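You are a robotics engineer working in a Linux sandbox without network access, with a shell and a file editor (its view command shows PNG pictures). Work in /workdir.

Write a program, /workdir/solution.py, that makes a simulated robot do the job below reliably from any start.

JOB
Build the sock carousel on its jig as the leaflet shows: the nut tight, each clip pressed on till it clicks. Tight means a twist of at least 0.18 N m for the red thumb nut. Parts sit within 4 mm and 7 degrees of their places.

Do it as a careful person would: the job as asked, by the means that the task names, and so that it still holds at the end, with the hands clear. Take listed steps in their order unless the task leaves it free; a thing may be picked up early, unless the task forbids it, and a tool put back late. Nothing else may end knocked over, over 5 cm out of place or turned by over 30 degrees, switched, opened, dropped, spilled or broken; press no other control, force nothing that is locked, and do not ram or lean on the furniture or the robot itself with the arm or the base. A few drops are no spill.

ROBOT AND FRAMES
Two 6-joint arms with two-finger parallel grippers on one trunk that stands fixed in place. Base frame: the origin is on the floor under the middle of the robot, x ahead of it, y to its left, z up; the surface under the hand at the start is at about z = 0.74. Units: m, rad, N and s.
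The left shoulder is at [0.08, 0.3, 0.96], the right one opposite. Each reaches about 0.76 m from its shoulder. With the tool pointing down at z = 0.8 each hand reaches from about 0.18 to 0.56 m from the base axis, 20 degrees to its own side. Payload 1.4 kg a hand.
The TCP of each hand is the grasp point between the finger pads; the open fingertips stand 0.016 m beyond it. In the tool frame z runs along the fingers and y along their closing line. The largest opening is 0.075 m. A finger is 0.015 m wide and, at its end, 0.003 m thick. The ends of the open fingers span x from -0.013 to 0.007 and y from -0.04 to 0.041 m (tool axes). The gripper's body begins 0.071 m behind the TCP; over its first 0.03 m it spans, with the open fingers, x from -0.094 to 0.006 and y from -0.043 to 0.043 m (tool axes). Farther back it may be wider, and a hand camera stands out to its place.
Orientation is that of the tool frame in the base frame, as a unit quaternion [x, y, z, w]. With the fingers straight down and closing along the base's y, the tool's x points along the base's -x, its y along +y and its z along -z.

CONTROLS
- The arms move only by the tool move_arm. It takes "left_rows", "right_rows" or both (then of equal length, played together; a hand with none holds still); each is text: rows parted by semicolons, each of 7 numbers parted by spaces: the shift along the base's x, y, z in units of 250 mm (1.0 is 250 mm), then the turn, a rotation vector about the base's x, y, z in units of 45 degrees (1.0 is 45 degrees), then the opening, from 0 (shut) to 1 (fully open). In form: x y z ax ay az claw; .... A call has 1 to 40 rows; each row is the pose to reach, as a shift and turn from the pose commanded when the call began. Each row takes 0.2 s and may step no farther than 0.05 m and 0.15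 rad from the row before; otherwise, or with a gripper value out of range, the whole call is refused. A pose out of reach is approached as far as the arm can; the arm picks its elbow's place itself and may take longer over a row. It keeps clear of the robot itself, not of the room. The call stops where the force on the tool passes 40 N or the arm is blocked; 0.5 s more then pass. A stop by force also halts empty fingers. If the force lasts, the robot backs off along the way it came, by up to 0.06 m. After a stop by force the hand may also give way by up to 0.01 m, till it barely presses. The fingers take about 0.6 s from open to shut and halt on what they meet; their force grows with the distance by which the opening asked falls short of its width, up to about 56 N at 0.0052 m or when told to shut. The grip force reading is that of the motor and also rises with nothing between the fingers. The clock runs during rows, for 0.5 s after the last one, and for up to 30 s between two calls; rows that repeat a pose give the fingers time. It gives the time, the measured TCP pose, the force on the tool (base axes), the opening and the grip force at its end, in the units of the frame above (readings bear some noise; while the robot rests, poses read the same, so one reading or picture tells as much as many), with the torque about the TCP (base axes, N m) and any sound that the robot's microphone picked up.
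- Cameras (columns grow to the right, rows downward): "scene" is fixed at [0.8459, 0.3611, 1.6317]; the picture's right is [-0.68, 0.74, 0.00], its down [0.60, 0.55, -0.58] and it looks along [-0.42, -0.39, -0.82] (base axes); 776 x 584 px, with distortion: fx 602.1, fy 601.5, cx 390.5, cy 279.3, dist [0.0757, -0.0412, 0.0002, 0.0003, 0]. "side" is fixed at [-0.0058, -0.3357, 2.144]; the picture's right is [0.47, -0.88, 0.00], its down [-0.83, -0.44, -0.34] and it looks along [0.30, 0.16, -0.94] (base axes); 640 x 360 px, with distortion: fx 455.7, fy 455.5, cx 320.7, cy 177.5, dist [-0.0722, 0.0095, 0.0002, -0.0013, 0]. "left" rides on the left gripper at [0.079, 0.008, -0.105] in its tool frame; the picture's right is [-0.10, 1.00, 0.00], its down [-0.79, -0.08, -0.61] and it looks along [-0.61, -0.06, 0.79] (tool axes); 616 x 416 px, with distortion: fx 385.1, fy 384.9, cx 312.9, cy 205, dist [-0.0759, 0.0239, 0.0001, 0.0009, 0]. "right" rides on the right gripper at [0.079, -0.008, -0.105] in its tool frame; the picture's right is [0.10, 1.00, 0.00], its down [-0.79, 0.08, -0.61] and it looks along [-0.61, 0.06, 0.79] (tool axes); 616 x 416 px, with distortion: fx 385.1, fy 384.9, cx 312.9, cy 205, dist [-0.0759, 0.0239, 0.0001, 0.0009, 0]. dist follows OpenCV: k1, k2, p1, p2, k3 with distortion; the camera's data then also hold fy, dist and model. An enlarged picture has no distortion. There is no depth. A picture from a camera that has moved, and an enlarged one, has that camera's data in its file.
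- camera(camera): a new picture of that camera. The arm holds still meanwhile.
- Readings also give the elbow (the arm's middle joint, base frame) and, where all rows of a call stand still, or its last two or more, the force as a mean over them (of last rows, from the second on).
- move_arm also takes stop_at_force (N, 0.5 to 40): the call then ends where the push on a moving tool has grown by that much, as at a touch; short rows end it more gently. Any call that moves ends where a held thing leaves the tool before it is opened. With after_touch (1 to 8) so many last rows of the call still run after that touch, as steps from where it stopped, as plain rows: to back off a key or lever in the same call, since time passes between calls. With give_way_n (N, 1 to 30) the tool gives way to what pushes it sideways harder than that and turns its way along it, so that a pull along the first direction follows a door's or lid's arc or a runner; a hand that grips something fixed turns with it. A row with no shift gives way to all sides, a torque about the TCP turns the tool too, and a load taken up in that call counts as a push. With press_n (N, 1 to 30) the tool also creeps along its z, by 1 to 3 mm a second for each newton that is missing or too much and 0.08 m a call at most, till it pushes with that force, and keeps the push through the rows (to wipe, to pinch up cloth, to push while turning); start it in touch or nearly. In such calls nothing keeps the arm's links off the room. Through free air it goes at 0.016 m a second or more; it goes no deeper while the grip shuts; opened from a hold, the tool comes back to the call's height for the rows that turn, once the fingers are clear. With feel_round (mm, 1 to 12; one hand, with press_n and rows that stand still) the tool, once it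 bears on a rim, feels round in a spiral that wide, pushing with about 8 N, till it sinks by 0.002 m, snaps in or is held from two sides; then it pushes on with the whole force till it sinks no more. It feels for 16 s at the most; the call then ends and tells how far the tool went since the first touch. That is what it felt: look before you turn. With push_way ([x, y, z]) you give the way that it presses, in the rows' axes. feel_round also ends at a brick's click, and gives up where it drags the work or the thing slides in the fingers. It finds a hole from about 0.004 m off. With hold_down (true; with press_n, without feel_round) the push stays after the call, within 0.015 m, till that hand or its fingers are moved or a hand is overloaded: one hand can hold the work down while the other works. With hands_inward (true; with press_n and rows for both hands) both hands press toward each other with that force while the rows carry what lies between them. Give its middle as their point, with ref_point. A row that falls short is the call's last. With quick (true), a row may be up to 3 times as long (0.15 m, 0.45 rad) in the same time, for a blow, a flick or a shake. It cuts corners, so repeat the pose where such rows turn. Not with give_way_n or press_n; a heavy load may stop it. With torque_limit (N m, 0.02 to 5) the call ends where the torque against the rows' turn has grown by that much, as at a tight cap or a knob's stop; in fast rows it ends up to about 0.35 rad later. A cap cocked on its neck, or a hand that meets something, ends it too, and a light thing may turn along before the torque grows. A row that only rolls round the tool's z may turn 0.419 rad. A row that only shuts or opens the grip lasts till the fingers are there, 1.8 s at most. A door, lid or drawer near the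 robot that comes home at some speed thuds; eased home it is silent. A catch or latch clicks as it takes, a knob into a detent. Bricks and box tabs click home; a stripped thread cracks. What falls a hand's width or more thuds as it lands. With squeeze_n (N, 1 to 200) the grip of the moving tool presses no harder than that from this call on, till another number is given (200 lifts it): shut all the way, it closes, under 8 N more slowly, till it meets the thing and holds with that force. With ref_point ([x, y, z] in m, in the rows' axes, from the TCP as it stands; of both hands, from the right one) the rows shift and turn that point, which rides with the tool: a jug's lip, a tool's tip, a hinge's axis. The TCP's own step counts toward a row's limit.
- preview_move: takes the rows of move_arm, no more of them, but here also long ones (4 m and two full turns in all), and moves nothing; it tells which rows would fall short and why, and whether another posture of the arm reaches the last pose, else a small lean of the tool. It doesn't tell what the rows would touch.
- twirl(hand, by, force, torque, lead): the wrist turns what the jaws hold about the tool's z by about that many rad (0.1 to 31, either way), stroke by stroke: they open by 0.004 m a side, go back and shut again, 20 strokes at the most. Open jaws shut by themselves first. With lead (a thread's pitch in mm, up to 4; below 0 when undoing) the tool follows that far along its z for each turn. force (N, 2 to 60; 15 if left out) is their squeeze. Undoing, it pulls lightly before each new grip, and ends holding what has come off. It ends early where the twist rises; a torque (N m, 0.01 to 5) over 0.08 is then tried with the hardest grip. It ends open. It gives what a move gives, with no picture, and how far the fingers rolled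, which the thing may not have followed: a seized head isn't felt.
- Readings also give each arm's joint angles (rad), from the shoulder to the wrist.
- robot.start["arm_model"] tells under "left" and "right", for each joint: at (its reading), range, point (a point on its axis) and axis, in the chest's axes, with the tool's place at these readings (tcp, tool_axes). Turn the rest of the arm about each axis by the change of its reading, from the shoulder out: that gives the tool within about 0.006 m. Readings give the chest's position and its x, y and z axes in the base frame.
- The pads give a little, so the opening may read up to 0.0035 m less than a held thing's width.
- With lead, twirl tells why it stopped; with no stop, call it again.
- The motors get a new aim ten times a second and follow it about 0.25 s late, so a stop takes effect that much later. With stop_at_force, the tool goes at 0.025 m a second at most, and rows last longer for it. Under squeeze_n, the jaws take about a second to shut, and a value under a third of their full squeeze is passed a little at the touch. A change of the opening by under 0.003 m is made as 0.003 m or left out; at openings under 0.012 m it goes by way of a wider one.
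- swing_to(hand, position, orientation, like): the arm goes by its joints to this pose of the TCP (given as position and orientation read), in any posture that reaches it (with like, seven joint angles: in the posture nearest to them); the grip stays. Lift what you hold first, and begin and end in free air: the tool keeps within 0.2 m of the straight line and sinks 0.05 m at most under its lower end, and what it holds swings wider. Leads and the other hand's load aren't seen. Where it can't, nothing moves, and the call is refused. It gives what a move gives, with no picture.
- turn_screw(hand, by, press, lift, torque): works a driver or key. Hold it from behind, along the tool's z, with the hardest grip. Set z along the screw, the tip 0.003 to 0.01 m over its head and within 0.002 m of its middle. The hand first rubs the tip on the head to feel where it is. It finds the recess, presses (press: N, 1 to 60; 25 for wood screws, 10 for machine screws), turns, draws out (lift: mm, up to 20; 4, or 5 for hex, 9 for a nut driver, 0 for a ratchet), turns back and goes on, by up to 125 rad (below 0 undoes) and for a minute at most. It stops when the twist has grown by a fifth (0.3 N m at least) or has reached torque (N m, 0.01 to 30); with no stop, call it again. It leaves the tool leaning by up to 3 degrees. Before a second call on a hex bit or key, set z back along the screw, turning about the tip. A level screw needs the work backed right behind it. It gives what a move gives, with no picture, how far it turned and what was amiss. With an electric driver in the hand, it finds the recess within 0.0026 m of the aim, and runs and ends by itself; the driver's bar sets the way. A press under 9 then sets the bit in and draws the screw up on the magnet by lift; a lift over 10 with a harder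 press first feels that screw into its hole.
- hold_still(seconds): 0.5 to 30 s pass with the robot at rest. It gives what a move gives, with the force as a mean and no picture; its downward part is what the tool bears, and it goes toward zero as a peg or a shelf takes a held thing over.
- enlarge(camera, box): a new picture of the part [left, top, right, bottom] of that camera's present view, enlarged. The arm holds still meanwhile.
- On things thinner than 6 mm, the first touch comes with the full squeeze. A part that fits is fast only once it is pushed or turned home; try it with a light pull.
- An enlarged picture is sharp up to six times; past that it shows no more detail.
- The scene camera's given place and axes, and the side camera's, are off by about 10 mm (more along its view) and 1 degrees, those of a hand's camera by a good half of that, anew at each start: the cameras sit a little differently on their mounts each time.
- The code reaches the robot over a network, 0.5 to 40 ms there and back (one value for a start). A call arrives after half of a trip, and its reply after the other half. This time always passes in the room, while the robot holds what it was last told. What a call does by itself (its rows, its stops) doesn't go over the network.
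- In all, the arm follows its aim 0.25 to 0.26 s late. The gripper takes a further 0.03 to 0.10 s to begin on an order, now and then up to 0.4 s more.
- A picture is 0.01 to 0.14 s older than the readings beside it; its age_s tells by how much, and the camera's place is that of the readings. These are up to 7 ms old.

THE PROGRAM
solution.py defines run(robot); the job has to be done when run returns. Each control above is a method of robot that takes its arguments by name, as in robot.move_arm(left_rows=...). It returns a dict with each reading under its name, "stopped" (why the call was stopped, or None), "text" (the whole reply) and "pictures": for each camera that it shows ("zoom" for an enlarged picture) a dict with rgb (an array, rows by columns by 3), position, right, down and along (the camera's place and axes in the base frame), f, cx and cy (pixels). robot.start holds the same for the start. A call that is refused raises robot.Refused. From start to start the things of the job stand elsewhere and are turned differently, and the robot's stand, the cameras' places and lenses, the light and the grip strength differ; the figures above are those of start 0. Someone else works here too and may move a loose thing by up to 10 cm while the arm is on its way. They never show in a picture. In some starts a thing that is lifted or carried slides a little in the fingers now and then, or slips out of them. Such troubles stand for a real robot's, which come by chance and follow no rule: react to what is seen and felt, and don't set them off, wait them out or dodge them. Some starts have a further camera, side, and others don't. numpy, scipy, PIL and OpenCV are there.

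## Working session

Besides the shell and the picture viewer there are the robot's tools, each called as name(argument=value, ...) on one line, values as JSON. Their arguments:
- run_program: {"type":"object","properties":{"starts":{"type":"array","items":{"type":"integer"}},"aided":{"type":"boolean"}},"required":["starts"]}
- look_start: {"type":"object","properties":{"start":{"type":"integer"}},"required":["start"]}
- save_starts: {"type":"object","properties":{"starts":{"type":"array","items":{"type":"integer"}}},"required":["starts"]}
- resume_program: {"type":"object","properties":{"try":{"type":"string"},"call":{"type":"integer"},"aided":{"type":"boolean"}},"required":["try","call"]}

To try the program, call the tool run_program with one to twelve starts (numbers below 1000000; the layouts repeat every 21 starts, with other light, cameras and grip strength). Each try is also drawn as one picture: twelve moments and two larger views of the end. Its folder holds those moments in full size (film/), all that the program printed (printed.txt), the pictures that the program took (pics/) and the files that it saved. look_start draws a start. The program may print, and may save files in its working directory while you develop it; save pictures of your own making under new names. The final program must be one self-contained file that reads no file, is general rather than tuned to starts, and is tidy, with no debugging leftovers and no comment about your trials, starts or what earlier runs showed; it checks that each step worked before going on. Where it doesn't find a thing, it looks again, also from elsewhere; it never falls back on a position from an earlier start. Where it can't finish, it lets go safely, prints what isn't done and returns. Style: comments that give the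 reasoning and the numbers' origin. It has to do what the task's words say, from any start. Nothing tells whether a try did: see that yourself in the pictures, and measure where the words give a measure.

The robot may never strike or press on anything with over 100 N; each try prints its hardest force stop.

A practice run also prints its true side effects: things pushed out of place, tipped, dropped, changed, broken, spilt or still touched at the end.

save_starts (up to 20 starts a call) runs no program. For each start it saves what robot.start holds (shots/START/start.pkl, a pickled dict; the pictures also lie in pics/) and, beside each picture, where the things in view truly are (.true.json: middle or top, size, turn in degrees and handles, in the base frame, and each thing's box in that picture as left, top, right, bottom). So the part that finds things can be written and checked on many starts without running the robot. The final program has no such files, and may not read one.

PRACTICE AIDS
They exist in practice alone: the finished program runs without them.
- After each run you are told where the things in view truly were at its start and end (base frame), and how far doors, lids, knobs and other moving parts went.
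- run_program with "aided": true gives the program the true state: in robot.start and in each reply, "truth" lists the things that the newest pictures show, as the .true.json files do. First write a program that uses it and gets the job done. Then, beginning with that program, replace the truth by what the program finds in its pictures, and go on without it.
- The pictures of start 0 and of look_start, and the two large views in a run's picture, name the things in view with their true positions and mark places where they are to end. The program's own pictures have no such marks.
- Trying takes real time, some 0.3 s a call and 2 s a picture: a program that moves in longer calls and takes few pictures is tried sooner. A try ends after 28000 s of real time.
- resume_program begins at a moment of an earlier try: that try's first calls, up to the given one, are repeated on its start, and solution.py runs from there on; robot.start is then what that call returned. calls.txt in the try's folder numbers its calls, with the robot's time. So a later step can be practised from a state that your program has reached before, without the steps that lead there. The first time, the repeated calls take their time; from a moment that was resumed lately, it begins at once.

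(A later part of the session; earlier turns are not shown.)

```bash
cd /workdir && wc -l src/*.py && ls runs | tail -12
```

```text
    94 src/10_base.py
    71 src/20_shape.py
   223 src/30_view.py
   219 src/40_arm.py
   148 src/45_things.py
    78 src/50_find.py
    81 src/55_room.py
   142 src/60_hand.py
   225 src/70_cell.py
   335 src/75_parts.py
   226 src/80_plan.py
   264 src/85_handle.py
   287 src/90_build.py
  2393 total
025_start5
025_start6
025_start7
025_start9
026_start1
026_start13
026_start14
026_start15
026_start18
026_start3
026_start4
026_start6
```

```bash
cd /workdir && cat solution.py && cat dev.py && for s in 1 3; do echo == $s; grep -E "plan|pin|take|set|laid|TROUBLE" runs/026_start$s/trace.txt | cut -c1-260 | head -50; done
```

```text
import sys,os
os.environ['OMP_NUM_THREADS']='1'
sys.path.insert(0,'/workdir')
from dev import *
def act(c):
    for kind in KINDS: c.find(kind)
    if len(c.loose(ARM))<5: c.trace('few arms',None)
    for part in list(c.parts):
        if part not in c.parts: continue
        def awkward():
            k=part.kind;x,y,_=apply(inv(c.board),part.middle)
            edge=c.uneven(part.middle) and not(abs(x)<.135 and abs(y)<.054) and abs(x)<.165 and abs(y)<.084
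            return edge or not c.plan_via(part,c.table_stops(part),c.table_stops(part)[::7])
        if not awkward(): continue
        for k in range(4):
            try:
                c.recover()
                if part not in c.parts: break
                plan=c.plan_aside(part,c.table_stops(part)[::7])
                if plan is None:
                    c.trace('noplan',None,part.kind.name,part.middle/MM)
                    if k: break
                    c.visit(part);continue
                g=plan.grasp;c.trace('plan',None,part.kind.name,plan.cost,plan.hand.name,np.array([g.lean,g.swivel,g.tilt])/DEG,g.width/MM,plan.opening/MM,part.middle/MM,plan.goal[:3,3]/MM)
                if c.take(plan):
                    c.set_down(plan);c.inspect(plan.hand.look(),part);c.trace('laid',None,gap(plan.goal,part.place)/([MM]*3+[DEG]*3));break
            except Trouble as t: c.trace('TROUBLE',None,str(t))
def run(robot):
    dev_run(robot,action=act)
from core import *
import pickle
from PIL import Image
np.set_printoptions(precision=3,suppress=True,linewidth=170)
def draw(view,items,scale=1,box=None):
    im=cv2.resize(view.rgb,None,fx=scale,fy=scale,interpolation=cv2.INTER_CUBIC)
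    for it in items:
        shape,seen=it[:2];bl=it[2] if len(it)>2 else ();col=it[3] if len(it)>3 else (255,0,255)
        e=Edges(view,shape,seen,bl,spacing=4/scale)
        for u in (e.uv+.5)*scale-.5: cv2.circle(im,(int(round(u[0]*16)),int(round(u[1]*16))),10,col,-1,cv2.LINE_AA,4)
    if box is not None: im=im[int(box[1]*scale):int(box[3]*scale),int(box[0]*scale):int(box[2]*scale)]
    return im
def grid(ims,out,cols=3,w=None,labels=None):
    if w: ims=[cv2.resize(i,(w,int(i.shape[0]*w/i.shape[1])),interpolation=cv2.INTER_AREA if w<i.shape[1] else cv2.INTER_CUBIC) for i in ims]
    H=max(i.shape[0] for i in ims);W=max(i.shape[1] for i in ims);rows=-(-len(ims)//cols)
    M=np.zeros((rows*H,cols*W,3),np.uint8)
    for k,i in enumerate(ims):
        y,x=k//cols*H,k%cols*W;M[y:y+i.shape[0],x:x+i.shape[1]]=i
        cv2.putText(M,str(labels[k] if labels else k),(x+4,y+16),0,.5,(255,255,0),1,cv2.LINE_AA)
    Image.fromarray(M).save(out)
def loadpic(path):
    import json
    d=json.load(open(path+'.json'));d['rgb']=np.array(Image.open(path+'.png').convert('RGB'));return d
def tcp(r,h): return pose(r[h+'_position'],Rotation.from_quat(r[h+'_orientation']).as_matrix())
def ba(items,make,G,free,iters=4,reach=4,prior=(.004,.004,.01,.06,.06,.06),gsig=2.):
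    """items: list of dict(views=[(view,Tcam_from_group,blockers)],S=pose); make(g)->list of shapes' (pieces,marks)"""
    G=dict(G)
    for it in range(iters):
        defs=make(G);shapes=[Shape(*d) for d in defs]
        def corners(g): return [np.vstack(list(d[0])+[m[0] for m in d[1]]) for d in make(g)]
        c0=corners(G);dc=[[(b-a)/1e-3 for a,b in zip(c0,corners({**G,k:G[k]+1e-3}))] for k in free]
        H=np.eye(len(free))/gsig**2;b=np.zeros(len(free));back=[];sc=[]
        for item in items:
            S=item['S'];A=[];B=[];r=[];w=[]
            for v,T,bl in item['views']:
                for si,sh in enumerate(shapes):
                    e=Edges(v,sh,T@S,bl,3.)
                    if len(e)<8: continue
                    e.search(reach+1);miss,ww=e.match(T@S,max(.8,reach/3));o=e.offsets(T@S)
                    A.append(np.array([e.offsets(T@nudge(S,s))-o for s in np.eye(6)*1e-6]).T*1e6)
                    p0=e.points;cols=[]
                    for d in dc:
                        dd=d[si][sh.edges[e.edge]];e.points=p0+1e-2*(dd[:,0]*(1-e.share[:,None])+dd[:,1]*e.share[:,None]);cols.append((e.offsets(T@S)-o)*100)
                    B.append(np.array(cols).T);r.append(miss);w.append(ww)
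            A,B,r,w=np.vstack(A),np.vstack(B),np.concatenate(r),np.concatenate(w);item['score']=w.mean();sc.append(w.mean())
            Hi=np.linalg.inv(A.T@(A*w[:,None])+np.diag(np.array(item.get('prior',prior))**-2.));AB=A.T@(B*w[:,None]);ar=A.T@(r*w)
            H+=B.T@(B*w[:,None])-AB.T@Hi@AB;b+=B.T@(r*w)-AB.T@Hi@ar;back.append((Hi,AB,ar))
        d=np.linalg.solve(H,b)
        for k,x in zip(free,d): G[k]+=x
        for item,(Hi,AB,ar) in zip(items,back): item['S']=nudge(item['S'],Hi@(ar-AB@d))
    print('score',np.round(np.mean(sc),3),{k:round(float(v),2) for k,v in G.items()})
    return G
def full(v):
    r,g,b=np.log(cv2.GaussianBlur(v.rgb.astype(np.float32),(0,0),0.8)+12).transpose(2,0,1)
    v.tones=np.dstack([(r+g+b)/3,1.2*(r-g),0.9*(r+g)/2-0.9*b]);v.known_slopes={};return v
NAMED={'hub':HUB,'rim':RIM,'leaflet':LEAFLET,'board':BOARD,**{k.name:k.shape for k in KINDS}}
class Tracer:
    """dev: logs to trace.txt, streams views to views.pkl, saves the state at each step"""
    def __init__(s): s.f=open('trace.txt','w');s.v=open('views.pkl','wb');s.last=None;s.troubles=[]
    def line(s,*a): print(*[np.round(x,1) if isinstance(x,np.ndarray) else round(x,3) if isinstance(x,float) else x for x in a],file=s.f,flush=True)
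    def __call__(s,cell,tag,view,*a):
        import rec,time
        n=cell.robot.n;cell.robot.note=s.line
        if view is not None:
            things,a=a[0],a[1:]
            pickle.dump((n,tag,rec.slim(view),[(next(k for k,x in NAMED.items() if x is sh),p) for sh,p in things],{h.name:(h.grip,h.held and h.held.kind.name) for h in cell.hands.values()}),s.v);s.v.flush()
        if tag=='step': rec.save(cell,f'state{n}.pkl');a+=('sim',round(cell.robot.time),'wall',round(time.time()-cell.robot.t0),'cpu',round(time.process_time()))
        if tag=='TROUBLE': s.troubles.append(f'{n} {a[0]}');rec.save(cell,f'trouble{n}.pkl')
        s.line(n,tag,*a)
def dev_run(robot,state=None,action=None):
    import rec,traceback,time
    cv2.setNumThreads(1);tr=Tracer();Cell.trace=lambda s,*a:tr(s,*a)
    c=rec.load(state,robot) if state else Builder(rec.Rec(robot));c.robot.note=tr.line
    try:
        if not state: c.survey()
        action(c) if action else c.build()
    except Exception as e:
        tr.line(traceback.format_exc());print('CRASH',repr(e))
    rec.save(c,'end.pkl')
    print([len(c.fitted(k)) for k in KINDS],c.robot.n,'calls, wall',round(time.time()-c.robot.t0),'cpu',round(time.process_time()),tr.troubles[:8])
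== 1
84 plan blue clip 0.243 left [-42.  15.   0.] 15.1 35.652 [634.1 372.1 747. ] [364.2 546.  748.8]
87 pin [0.6 0.2 0.1 0.1] 1.0 0.859
91 take [-1.3  0.   0.4  3.4  7.4 -0.1] 0.014 60.0 [ 1.1 -0.1  0.4]
99 set [ 1.9  4.1  8.  -0.1  0.1  0.6] -3.5 [ 0.7 -3.2 13.8]
104 pin [0.4 0.2 0.1 0.1] 1.0 0.833
104 laid [ 9.5 -0.5  1.9 -1.6 -2.9  1.7]
104 plan arm 0.616 left [12.  0.  0.] 5.0 21.0 [301.5 227.4 750. ] [353.2  73.7 740. ]
107 pin [0.9 0.6] 1.0 0.978
111 take [ 0.6  0.9 -0.9 -4.3 -0.5 10.2] 0.004 60.1 [-0.1 -0.7  2.4]
117 set [ 0.   0.1 -0.8 -0.1 -0.   0.2] -3.5 [-1.  -0.5  2.5]
121 pin [0.8 0.5] 1.0 0.998
121 laid [-0.8  4.  -1.  -0.7  0.4 -1. ]
121 plan yellow clip 0.703 right [-48. -30.  -8.] 11.5 39.192 [649.3 -22.2 745.6] [288.3 179.7 747.1]
125 pin [0.4 0.2 0.2 0. ] 1.0 0.873
128 take [-0.5  0.6 -0.3  2.2  0.8 -3.7] 0.011 59.2 [-2.  -0.8 -0.2]
133 set [ 2.1  3.1  2.6  1.2 -0.5  0.2] -3.5 [-0.3 -1.5  3.1]
138 pin [0.4 0.4 0.2 0.2] 1.0 0.63
138 laid [ 5.5  9.8  1.4 47.1 76.9 -3.1]
138 plan yellow clip 0.816 right [-48. -15.  -8.] 11.5 33.177 [673.    4.  745.5] [260.  216.5 747.1]
140 plan yellow clip 0.334 left [-48.  15.   0.] 11.5 31.925 [650.6 156.6 760.8] [320.3 468.3 747.1]
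144 pin [0.2 0.2 0.1 0. ] 1.0 0.615
144 noplan yellow clip [648.8 163.9 761.1]
144 noplan blue clip [761.  176.9 744.2]
147 pin [0.7 0.2 0.3 0.1] 1.0 1.0
147 plan blue clip 2.584 left [-48.  15.  24.] 15.1 39.313 [756.7 178.3 748. ] [392.  520.  748.8]
150 pin [0.5 0.3 0.2 0.2] 1.0 0.951
155 take [-0.3  1.7  0.3  1.8 -2.   2.1] 0.015 59.4 [-2.7  0.2  0.9]
161 set [ 0.8  0.2  2.3 -0.3 -0.3  0.1] -3.5 [-2.7 -1.2  3.7]
166 pin [0.5 0.5 0.2 0.2] 1.0 0.682
166 laid [ 4.  -6.6  1.6 -0.4  0.1  1. ]
== 3
86 plan yellow clip 1.309 right [12.  0.  0.] 11.5 19.5 [ 605.4 -192.9  744.7] [ 500.  -463.5  747.1]
90 pin [0.7 0.3 0.4 0.2] 1.0 1.0
90 plan yellow clip 0.653 right [-24.   0.   0.] 47.0 63.0 [ 604.2 -193.7  747.1] [ 483.5 -400.   747.1]
93 pin [0.5 0.2 0.3 0. ] 1.0 0.945
97 take [  3.   -0.6  -2.1   2.3 -15.7  -2.9] 0.046 51.4 [-1.4  0.7  4.3]
103 set [-0.5 -0.3  0.1 -0.   0.1  0.1] -3.5 [-1.3  0.3  1.3]
107 pin [ 0.7  0.3  0.3 -0. ] 1.0 0.933
107 laid [-0.9  6.6  3.1 -0.3 -0.4  4.2]
107 plan blue clip 0.357 right [-36.  15.   8.] 15.1 36.904 [619.2 -67.6 747.1] [ 326.  -544.2  748.8]
110 pin [0.6 0.3 0.1 0.2] 1.0 0.985
114 take [-0.8 -0.5  0.1  4.5  6.1  2.6] 0.014 51.3 [-2.3  0.1 -0.5]
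120 set [-1.4 -0.1  1.4  0.2  0.4  0. ] -3.5 [-1.   0.2  3.7]
125 pin [0.7 0.2 0.2 0.1] 1.0 1.0
125 laid [ 0.4  1.4  1.  -0.2  0.7  1.1]
125 plan arm 0.613 left [12.  0.  0.] 5.0 21.0 [319.8  42.3 749.3] [246.5 480.  740. ]
130 pin [0.8 0.5] 0.333 0.927
134 take [-1.2  2.6 -0.9  5.4  6.7  3.2] 0.004 50.9 [ 0.3 -2.   0.3]
135 TROUBLE no free way for the left arm
135 TROUBLE no free way for the left arm
135 TROUBLE no free way for the left arm
135 TROUBLE no free way for the left arm
135 TROUBLE no free way for the left arm
135 TROUBLE no free way for the left arm
135 TROUBLE no free way for the left arm
135 TROUBLE no free way for the left arm
135 TROUBLE no free way for the left arm
135 TROUBLE no free way for the left arm
135 TROUBLE no free way for the left arm
135 TROUBLE no free way for the left arm
```

```bash
cd /workdir && cat src/10_base.py src/45_things.py src/55_room.py
```

```text
import copy
import functools
from types import SimpleNamespace

import cv2
import numpy as np
from scipy.optimize import linear_sum_assignment
from scipy.spatial import ConvexHull
from scipy.spatial.transform import Rotation

MM = 0.001
DEG = np.pi / 180
X, Y, Z = np.eye(3)


# ---------------------------------------------------------------- poses (4 x 4 matrices)

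def rot(vector):
    return cv2.Rodrigues(np.asarray(vector, float))[0]


def rotvec(matrix):
    return Rotation.from_matrix(matrix[:3, :3]).as_rotvec()


def pose(position=(0, 0, 0), rotation=None):
    t = np.eye(4)
    t[:3, 3] = position
    if rotation is not None:
        t[:3, :3] = rotation
    return t


def shift(x=0.0, y=0.0, z=0.0):
    return pose((x, y, z))


def turn(axis, angle):
    return pose(rotation=rot(np.asarray(axis) * angle))


def inv(t):
    return pose(-t[:3, :3].T @ t[:3, 3], t[:3, :3].T)


def apply(t, points):
    return np.asarray(points) @ t[:3, :3].T + t[:3, 3]


def twist(v):
    """The pose made of a shift v[:3] and a rotation vector v[3:]."""
    return pose(v[:3], rot(v[3:]))


def untwist(t):
    return np.r_[t[:3, 3], rotvec(t)]


def nudge(t, v):
    """t shifted by v[:3] and turned about its own origin by v[3:], both in the outer axes."""
    return pose(t[:3, 3] + v[:3], rot(v[3:]) @ t[:3, :3])


def gap(a, b):
    """The nudge that takes pose a to pose b."""
    return np.r_[b[:3, 3] - a[:3, 3], rotvec(b[:3, :3] @ a[:3, :3].T)]


def unit(v):
    return v / max(np.linalg.norm(v), 1e-12)


def norm(v):
    return float(np.linalg.norm(v))


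def wrap(angle, period=2 * np.pi):
    return (angle + period / 2) % period - period / 2


def heading(v):
    return np.arctan2(v[1], v[0])


def grid_of(*axes):
    return np.stack(np.meshgrid(*axes, indexing="ij"), -1).reshape(-1, len(axes))


def ramp(value, low, high):
    return np.clip((value - low) / (high - low), 0, 1)


def angle_between(a, b):
    return np.arccos(np.clip(unit(a) @ unit(b), -1, 1))


# ---------------------------------------------------------------- the things, measured from pictures (mm)

TABLE = 0.74
JIG_TOP = TABLE + 80 * MM
SLOT_TURN = 72 * DEG
PIN_RADIUS, PIN_TOP, STUD_TOP = 21.0, 9.0, 33.0

# The jig's frame: the origin in the middle of the hub's plate, x along one of its five slots.
HUB = Shape([post(30, -7.5, 0, n=40), post(3.9, 0, STUD_TOP, chamfer=1)]
            + [apply(turn(Z, k * SLOT_TURN), post(3, 0, PIN_TOP, PIN_RADIUS, n=16)) for k in range(5)]
            + [apply(turn(Z, (k + 0.5) * SLOT_TURN), prism([(14, 0), (29.8, 10.4), (29.8, -10.4)], 0, 5.6))
               for k in range(5)])
# The rim's edges are chamfered, and show 2 mm below its top.
RIM = Shape([post(128.2, -10.4, -2, n=96)], [(circle(65.9, -2, n=64), Z)])
STAND = Shape([post(100, -80, -10)])
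SHELF = Shape([block(-90, 165, -437, 437, 817, 880)])

# The leaflet's frame: the origin under the middle of its lower edge, x away from the reader.
LEAFLET_LEAN = turn(Y, 30 * DEG)
LEAFLET = Shape([apply(shift(z=8 * MM) @ LEAFLET_LEAN, block(0, 3, -210, 210, 0, 305))])
BOARD_TOP = 12.0
BOARD = Shape([block(-145, 145, -64, 64, 0, BOARD_TOP)])


def fingers(opening, top=5):
    """Both fingers in the tool's frame, down to their top-th section. A section gives its z, the
    x of the back edge, and the y of the inner face and of the outer face in front and behind."""
    sections = [(15, -4.5, 0.1, 2.8, 2.8), (2.4, -17.9, 0.4, 5, 4.5), (-12, -26.7, 0.7, 7.6, 7.7),
                (-27.2, -37.4, 1, 13.9, 14.6), (-46, -70, 1.3, 21.8, 18.4), (-56, -94, 1.5, 25.5, 22)][:top + 1]
    rings = [[(6.2, inner, z), (6.2, front, z), (back, inner, z), (back, behind, z)]
             for z, back, inner, front, behind in sections]
    return [(np.array(a + b) * MM + Y * opening / 2) * [1, side, 1] for side in (1, -1) for a, b in zip(rings, rings[1:])]


@functools.lru_cache(maxsize=None)
def hand_shape_mm(opening):
    return Shape(fingers(opening * MM) + [block(-94, 10, -65, 65, -100, -54)])


def hand_shape(opening):
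    """The fingers and the gripper's front, as they stand in the way of their own camera."""
    return hand_shape_mm(round(opening / MM))


class Solid:
    """A box, or a cylinder along its z, that the robot keeps clear of. Sizes are in mm."""

    def __init__(self, place, low, high, cylinder=False):
        low, high = np.array(low) * MM, np.array(high) * MM
        self.place, self.half, self.cylinder = place @ pose((low + high) / 2), (high - low) / 2, cylinder

    def at(self, place):
        return Solid(place @ self.place, -self.half / MM, self.half / MM, self.cylinder)

    def distance(self, points):
        p = np.abs((points - self.place[:3, 3]) @ self.place[:3, :3])
        if self.cylinder:
            a, b = np.hypot(p[..., 0], p[..., 1]) - self.half[0], p[..., 2] - self.half[2]
            return np.hypot(np.maximum(a, 0), np.maximum(b, 0)) + np.minimum(np.maximum(a, b), 0)
        a, b, c = np.moveaxis(p - self.half, -1, 0)
        outside = np.sqrt(np.maximum(a, 0) ** 2 + np.maximum(b, 0) ** 2 + np.maximum(c, 0) ** 2)
        return outside + np.minimum(np.maximum(np.maximum(a, b), c), 0)


def solid_box(x0, x1, y0, y1, z0, z1):
    return Solid(np.eye(4), (x0, y0, z0), (x1, y1, z1))


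def solid_post(radius, z0, z1, x=0.0, y=0.0):
    return Solid(np.eye(4), (x - radius, y - radius, z0), (x + radius, y + radius, z1), True)


TINT = {"green": np.array([0, -1, 0]), "red": np.array([0, 1, -0.4]), "yellow": np.array([0, -0.6, 0.8]), "blue": np.array([0, -0.4, -0.9])}


class Kind:
    """A kind of part. Its origin is the lower mouth of its hole, with z up as it is fitted."""

    def __init__(self, name, colour, count, shape, solids, rests):
        self.name, self.colour, self.count, self.shape, self.solids = name, colour, count, shape, solids
        self.low, self.high = shape.corners.min(axis=0), shape.corners.max(axis=0)
        self.middle = (self.low + self.high) / 2
        # Balls that stand for the part when it is carried: its corners, and points along its edges.
        ends = shape.corners[shape.edges]
        points = (ends[:, :1] + np.linspace(0, 1, 16)[:, None] * (ends[:, 1:] - ends[:, :1])).reshape(-1, 3)
        points = points[np.unique((points / (6 * MM)).round(), axis=0, return_index=True)[1]]
        self.balls = np.c_[points, np.zeros(len(points))]
        # Points spread through its body, where a picture has to show its colour.
        cloud = grid_of(*(np.linspace(a, b, max(5, int((b - a) / (3 * MM))) + 2)[1:-1] for a, b in zip(self.low, self.high)))
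        inside = np.any([(cloud @ p[:, :3].T + p[:, 3]).max(axis=1) < -1 * MM for p in shape.planes], axis=0)
        self.body = cloud[inside][np.random.default_rng(0).permutation(inside.sum())[:60]]
        # The ways it can rest on a level top: its middle over the origin, its length along x.
        self.rests = []
        for rest in rests:
            rest = rest @ pose(-self.middle)
            self.rests.append(shift(z=-apply(rest, shape.corners)[:, 2].min()) @ rest)
        self.length = np.eye(3)[np.argmax(self.high - self.low)]
        self.round = self.high[0] - self.low[0] == self.high[1] - self.low[1] > self.high[2]

    def stands(self, place):
        return abs(place[2, :3] @ self.length) > 0.85

    def levelled(self, place):
        """The place turned about the part's middle into the nearest way of resting."""
        ups = [Z] + [rest[2, :3] * [side, side, 1] for rest in self.rests for side in (1, -1)]
        up = max(ups, key=lambda up: up @ place[2, :3])
        return place @ pose(self.middle) @ turn(unit(np.cross(up, place[2, :3])), angle_between(up, place[2, :3])) @ pose(-self.middle)


def clip_kind(colour, length, socket, hole, half_width, sections):
    body = np.array([(a * half, b * half_width, z) for a in (1, -1) for b in (1, -1) for z, half in sections]) * MM
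    shape = Shape([post(socket, 0, 9.9, n=24), body], [(circle(hole, 0), -Z)], TINT[colour])
    # Lying, it rests on its socket and near the tip of its jaws.
    return Kind(colour + " clip", colour, 5, shape,
                [solid_post(socket, 0, 10), solid_box(-sections[0][1], sections[0][1], -half_width, half_width, 10, length)],
                [turn(Y, 93 * DEG), turn(Y, 91 * DEG) @ turn(Z, 90 * DEG)])


# An arm's head, round its hole, is a little higher than its bar.
ARM_TOP, HEAD_TOP = 11.2, 12.0
INNER_PEG, OUTER_PEG, PEG_TOP = 51.4, 102.6, 20.0
ARM = Kind("arm", "green", 5,
           Shape([block(-8.5, 115.5, -6.95, 6.95, 0, ARM_TOP), post(2.5, ARM_TOP, PEG_TOP, INNER_PEG, n=16, chamfer=1),
                  post(3.5, ARM_TOP, PEG_TOP, OUTER_PEG, n=16, chamfer=1)],
                 [(circle(3.65, ARM_TOP), Z), (circle(3.65, 0), -Z), (np.array([(9.1, -6.5, ARM_TOP), (9.1, 6.5, ARM_TOP)]) * MM, Z)], TINT["green"]),
           [solid_box(-9, 115, -7, 7, 0, ARM_TOP), solid_post(2.5, ARM_TOP, 20, INNER_PEG), solid_post(3.5, ARM_TOP, 20, OUTER_PEG)],
           [np.eye(4)])
DISC = Kind("clamp disc", "white", 1, Shape([post(27.7, 0, 4, n=40), post(12.8, 4, 12, n=32)], [(circle(4.6, 12), Z), (circle(4.6, 0), -Z)]),
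            [solid_post(28, 0, 4), solid_post(13, 4, 12)], [np.eye(4)])
NUT = Kind("thumb nut", "red", 1, Shape([post(7.6, 0, 6, n=24), post(14, 6, 16, n=32)], [(circle(4.2, 16), Z), (circle(4.2, 0), -Z)], TINT["red"]),
           [solid_post(7.6, 0, 6), solid_post(14, 6, 16)], [np.eye(4)])
# A clip's x stands on its two flat faces; the sections give its z and half its thickness there.
YELLOW = clip_kind("yellow", 47, 6.5, 2.65, 5.85, [(12.9, 6.05), (39.6, 5.0), (47, 2.35)])
BLUE = clip_kind("blue", 56, 8.3, 3.7, 7.5, [(12.8, 7.7), (46.3, 6.4), (56, 3.1)])
CLIPS = [YELLOW, BLUE]
KINDS = [ARM, DISC, NUT] + CLIPS

JIG_SOLIDS = [solid_post(130, -12, 0), solid_post(117, -80, -12), solid_post(31.5, 0, 6), solid_post(24, 0, 9), solid_post(4, 0, 35)]
LEAFLET_SOLIDS = [solid_box(0, 6, -215, 215, -10, 310).at(shift(z=8 * MM) @ LEAFLET_LEAN), solid_box(0, 190, -215, 215, 0, 10),
                  solid_box(90, 190, -150, 150, 0, 160)]
BOARD_SOLIDS = [solid_box(-145, 145, -64, 64, 0, BOARD_TOP)] + [solid_post(3.5, BOARD_TOP, 21, x, y)
                                                               for x in range(-116, 117, 58) for y in (-36, 36)]
# The walls behind the table and to its right, from the jig's middle.
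WALL_SOLIDS = [solid_box(570, 900, -900, 900, 0, 1500), solid_box(-300, 900, -1100, -760, 0, 1500)]
# The robot's own shelf, and the mast that stands on it.
TRUNK_SOLIDS = [solid_box(-90, 165, -437, 437, 817, 880), solid_post(45, 880, 1800, -20)]


# ---------------------------------------------------------------- keeping clear

def hand_balls(hand, opening):
    """Balls (x, y, z, radius) that cover a gripper and its camera, in the tool's frame."""
    return hand_balls_mm(hand, round(opening / MM))


@functools.lru_cache(maxsize=None)
def hand_balls_mm(hand, opening):
    points, opening = [], opening * MM
    for k, piece in enumerate(fingers(opening)):
        # Close together at the fingertips, which work beside thin pegs.
        step = (3, 5, 8, 12, 12)[k % 5] * MM
        for along in np.linspace(0, 1, int((piece[0, 2] - piece[4, 2]) / step) + 2)[:-1]:
            ring = piece[:4] + along * (piece[4:] - piece[:4])
            for front, back in (ring[[0, 2]], ring[[1, 3]]):
                points += list(np.linspace(front, back, int((front[0] - back[0]) / step) + 2))
    half = opening / 2 / MM + 15
    balls = [(x, y, -62, 12) for x in (-4, -24, -44, -64, -85) for y in (-half, 0, half)]
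    balls += [(x, y, -80, 11) for x in (-4, -24, -44, -64, -85) for y in (-37, -18, 0, 18, 37)]
    balls += [(-44, 0, z, 32) for z in (-105, -130)] + [(-85, 0, z, 24) for z in (-105, -125)]
    balls += [(85, 8 * SIDE[hand], -112, 19)] + [(x, 8 * SIDE[hand], -130 + x / 5, 8) for x in range(-10, 70, 13)]
    return np.vstack([np.c_[points, np.zeros(len(points))], np.array(balls) * MM])


def arm_balls(hand, q):
    """Balls that cover an arm from its elbow to its wrist, for a posture or many."""
    out = np.stack([np.cos(q[..., 0]), -SIDE[hand] * np.sin(q[..., 0]), 0 * q[..., 0]], -1)

    def lean(angle):
        return np.sin(angle)[..., None] * out + np.cos(angle)[..., None] * Z

    pitch = q[..., 1:4].sum(axis=-1)
    elbow = arm_base(hand) + 0.02 * out + UPPER_ARM * lean(q[..., 1])
    knuckle = elbow + FOREARM * lean(q[..., 1] + q[..., 2] - FOREARM_KINK)
    wrist = knuckle + WRIST * lean(pitch)
    centres = [elbow + (knuckle - elbow) * k / 5 for k in range(6)] + [wrist, wrist + 0.04 * lean(pitch - np.pi / 2)]
    centres = np.stack(centres, -2)
    return np.concatenate([centres, np.full(centres.shape[:-1] + (1,), 0.04)], -1)


def carried(tools, balls):
    """Balls of the tool's frame in the room, for a pose or many."""
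    centres = balls[..., :3] @ np.swapaxes(tools[..., :3, :3], -1, -2) + tools[..., None, :3, 3]
    return np.concatenate([centres, np.broadcast_to(balls[..., 3:], centres.shape[:-1] + (1,))], -1)


def clearance(balls, solids, enough=0.04):
    """The least distance from each cloud of balls to the solids, up to enough."""
    centres, radii = balls[..., :3], balls[..., 3]
    least = np.full(balls.shape[:-2], enough)
    low, high = (centres - radii[..., None]).min(axis=-2), (centres + radii[..., None]).max(axis=-2)
    for solid in solids:
        reach = np.abs(solid.place[:3, :3]) @ solid.half + enough
        near = np.all((low < solid.place[:3, 3] + reach) & (high > solid.place[:3, 3] - reach), axis=-1)
        if near.any():
            least[near] = np.minimum(least[near], (solid.distance(centres[near]) - radii[near]).min(axis=-1))
    return least


def own_room(hand, q, balls):
    """The distance from balls that a hand carries to its own arm's base and upper arm."""
    shoulder, elbow = arm_base(hand), arm_balls(hand, q)[..., :1, :3]
    centres, radii, upper = balls[..., :3] - shoulder, balls[..., 3], elbow - shoulder
    along = np.clip((centres * upper).sum(axis=-1, keepdims=True) / (upper * upper).sum(axis=-1, keepdims=True), 0, 1)
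    to_base = solid_post(65, -80, 60).distance(centres)
    return (np.minimum(np.linalg.norm(centres - along * upper, axis=-1) - 0.05, to_base) - radii).min(axis=-1)


TABLE_SOLID = solid_box(-2000, 2000, -2000, 2000, 0, TABLE / MM)


def strain(q):
    """How awkward postures are: near 0 for easy ones, and infinite within 3 degrees of a joint's
    end or with the elbow all but straight."""
    low = np.where(np.arange(6) == 2, FOREARM_KINK + 0.15, LOW)
    room = np.nan_to_num(np.minimum(q - low, HIGH - q))
    cost = (np.maximum(1 - room / [0.3, 0.3, 0.6, 0.25, 0.5, 0.3], 0) ** 2).sum(axis=-1)
    return np.where(room.min(axis=-1) > 0.05, cost, np.inf)
```

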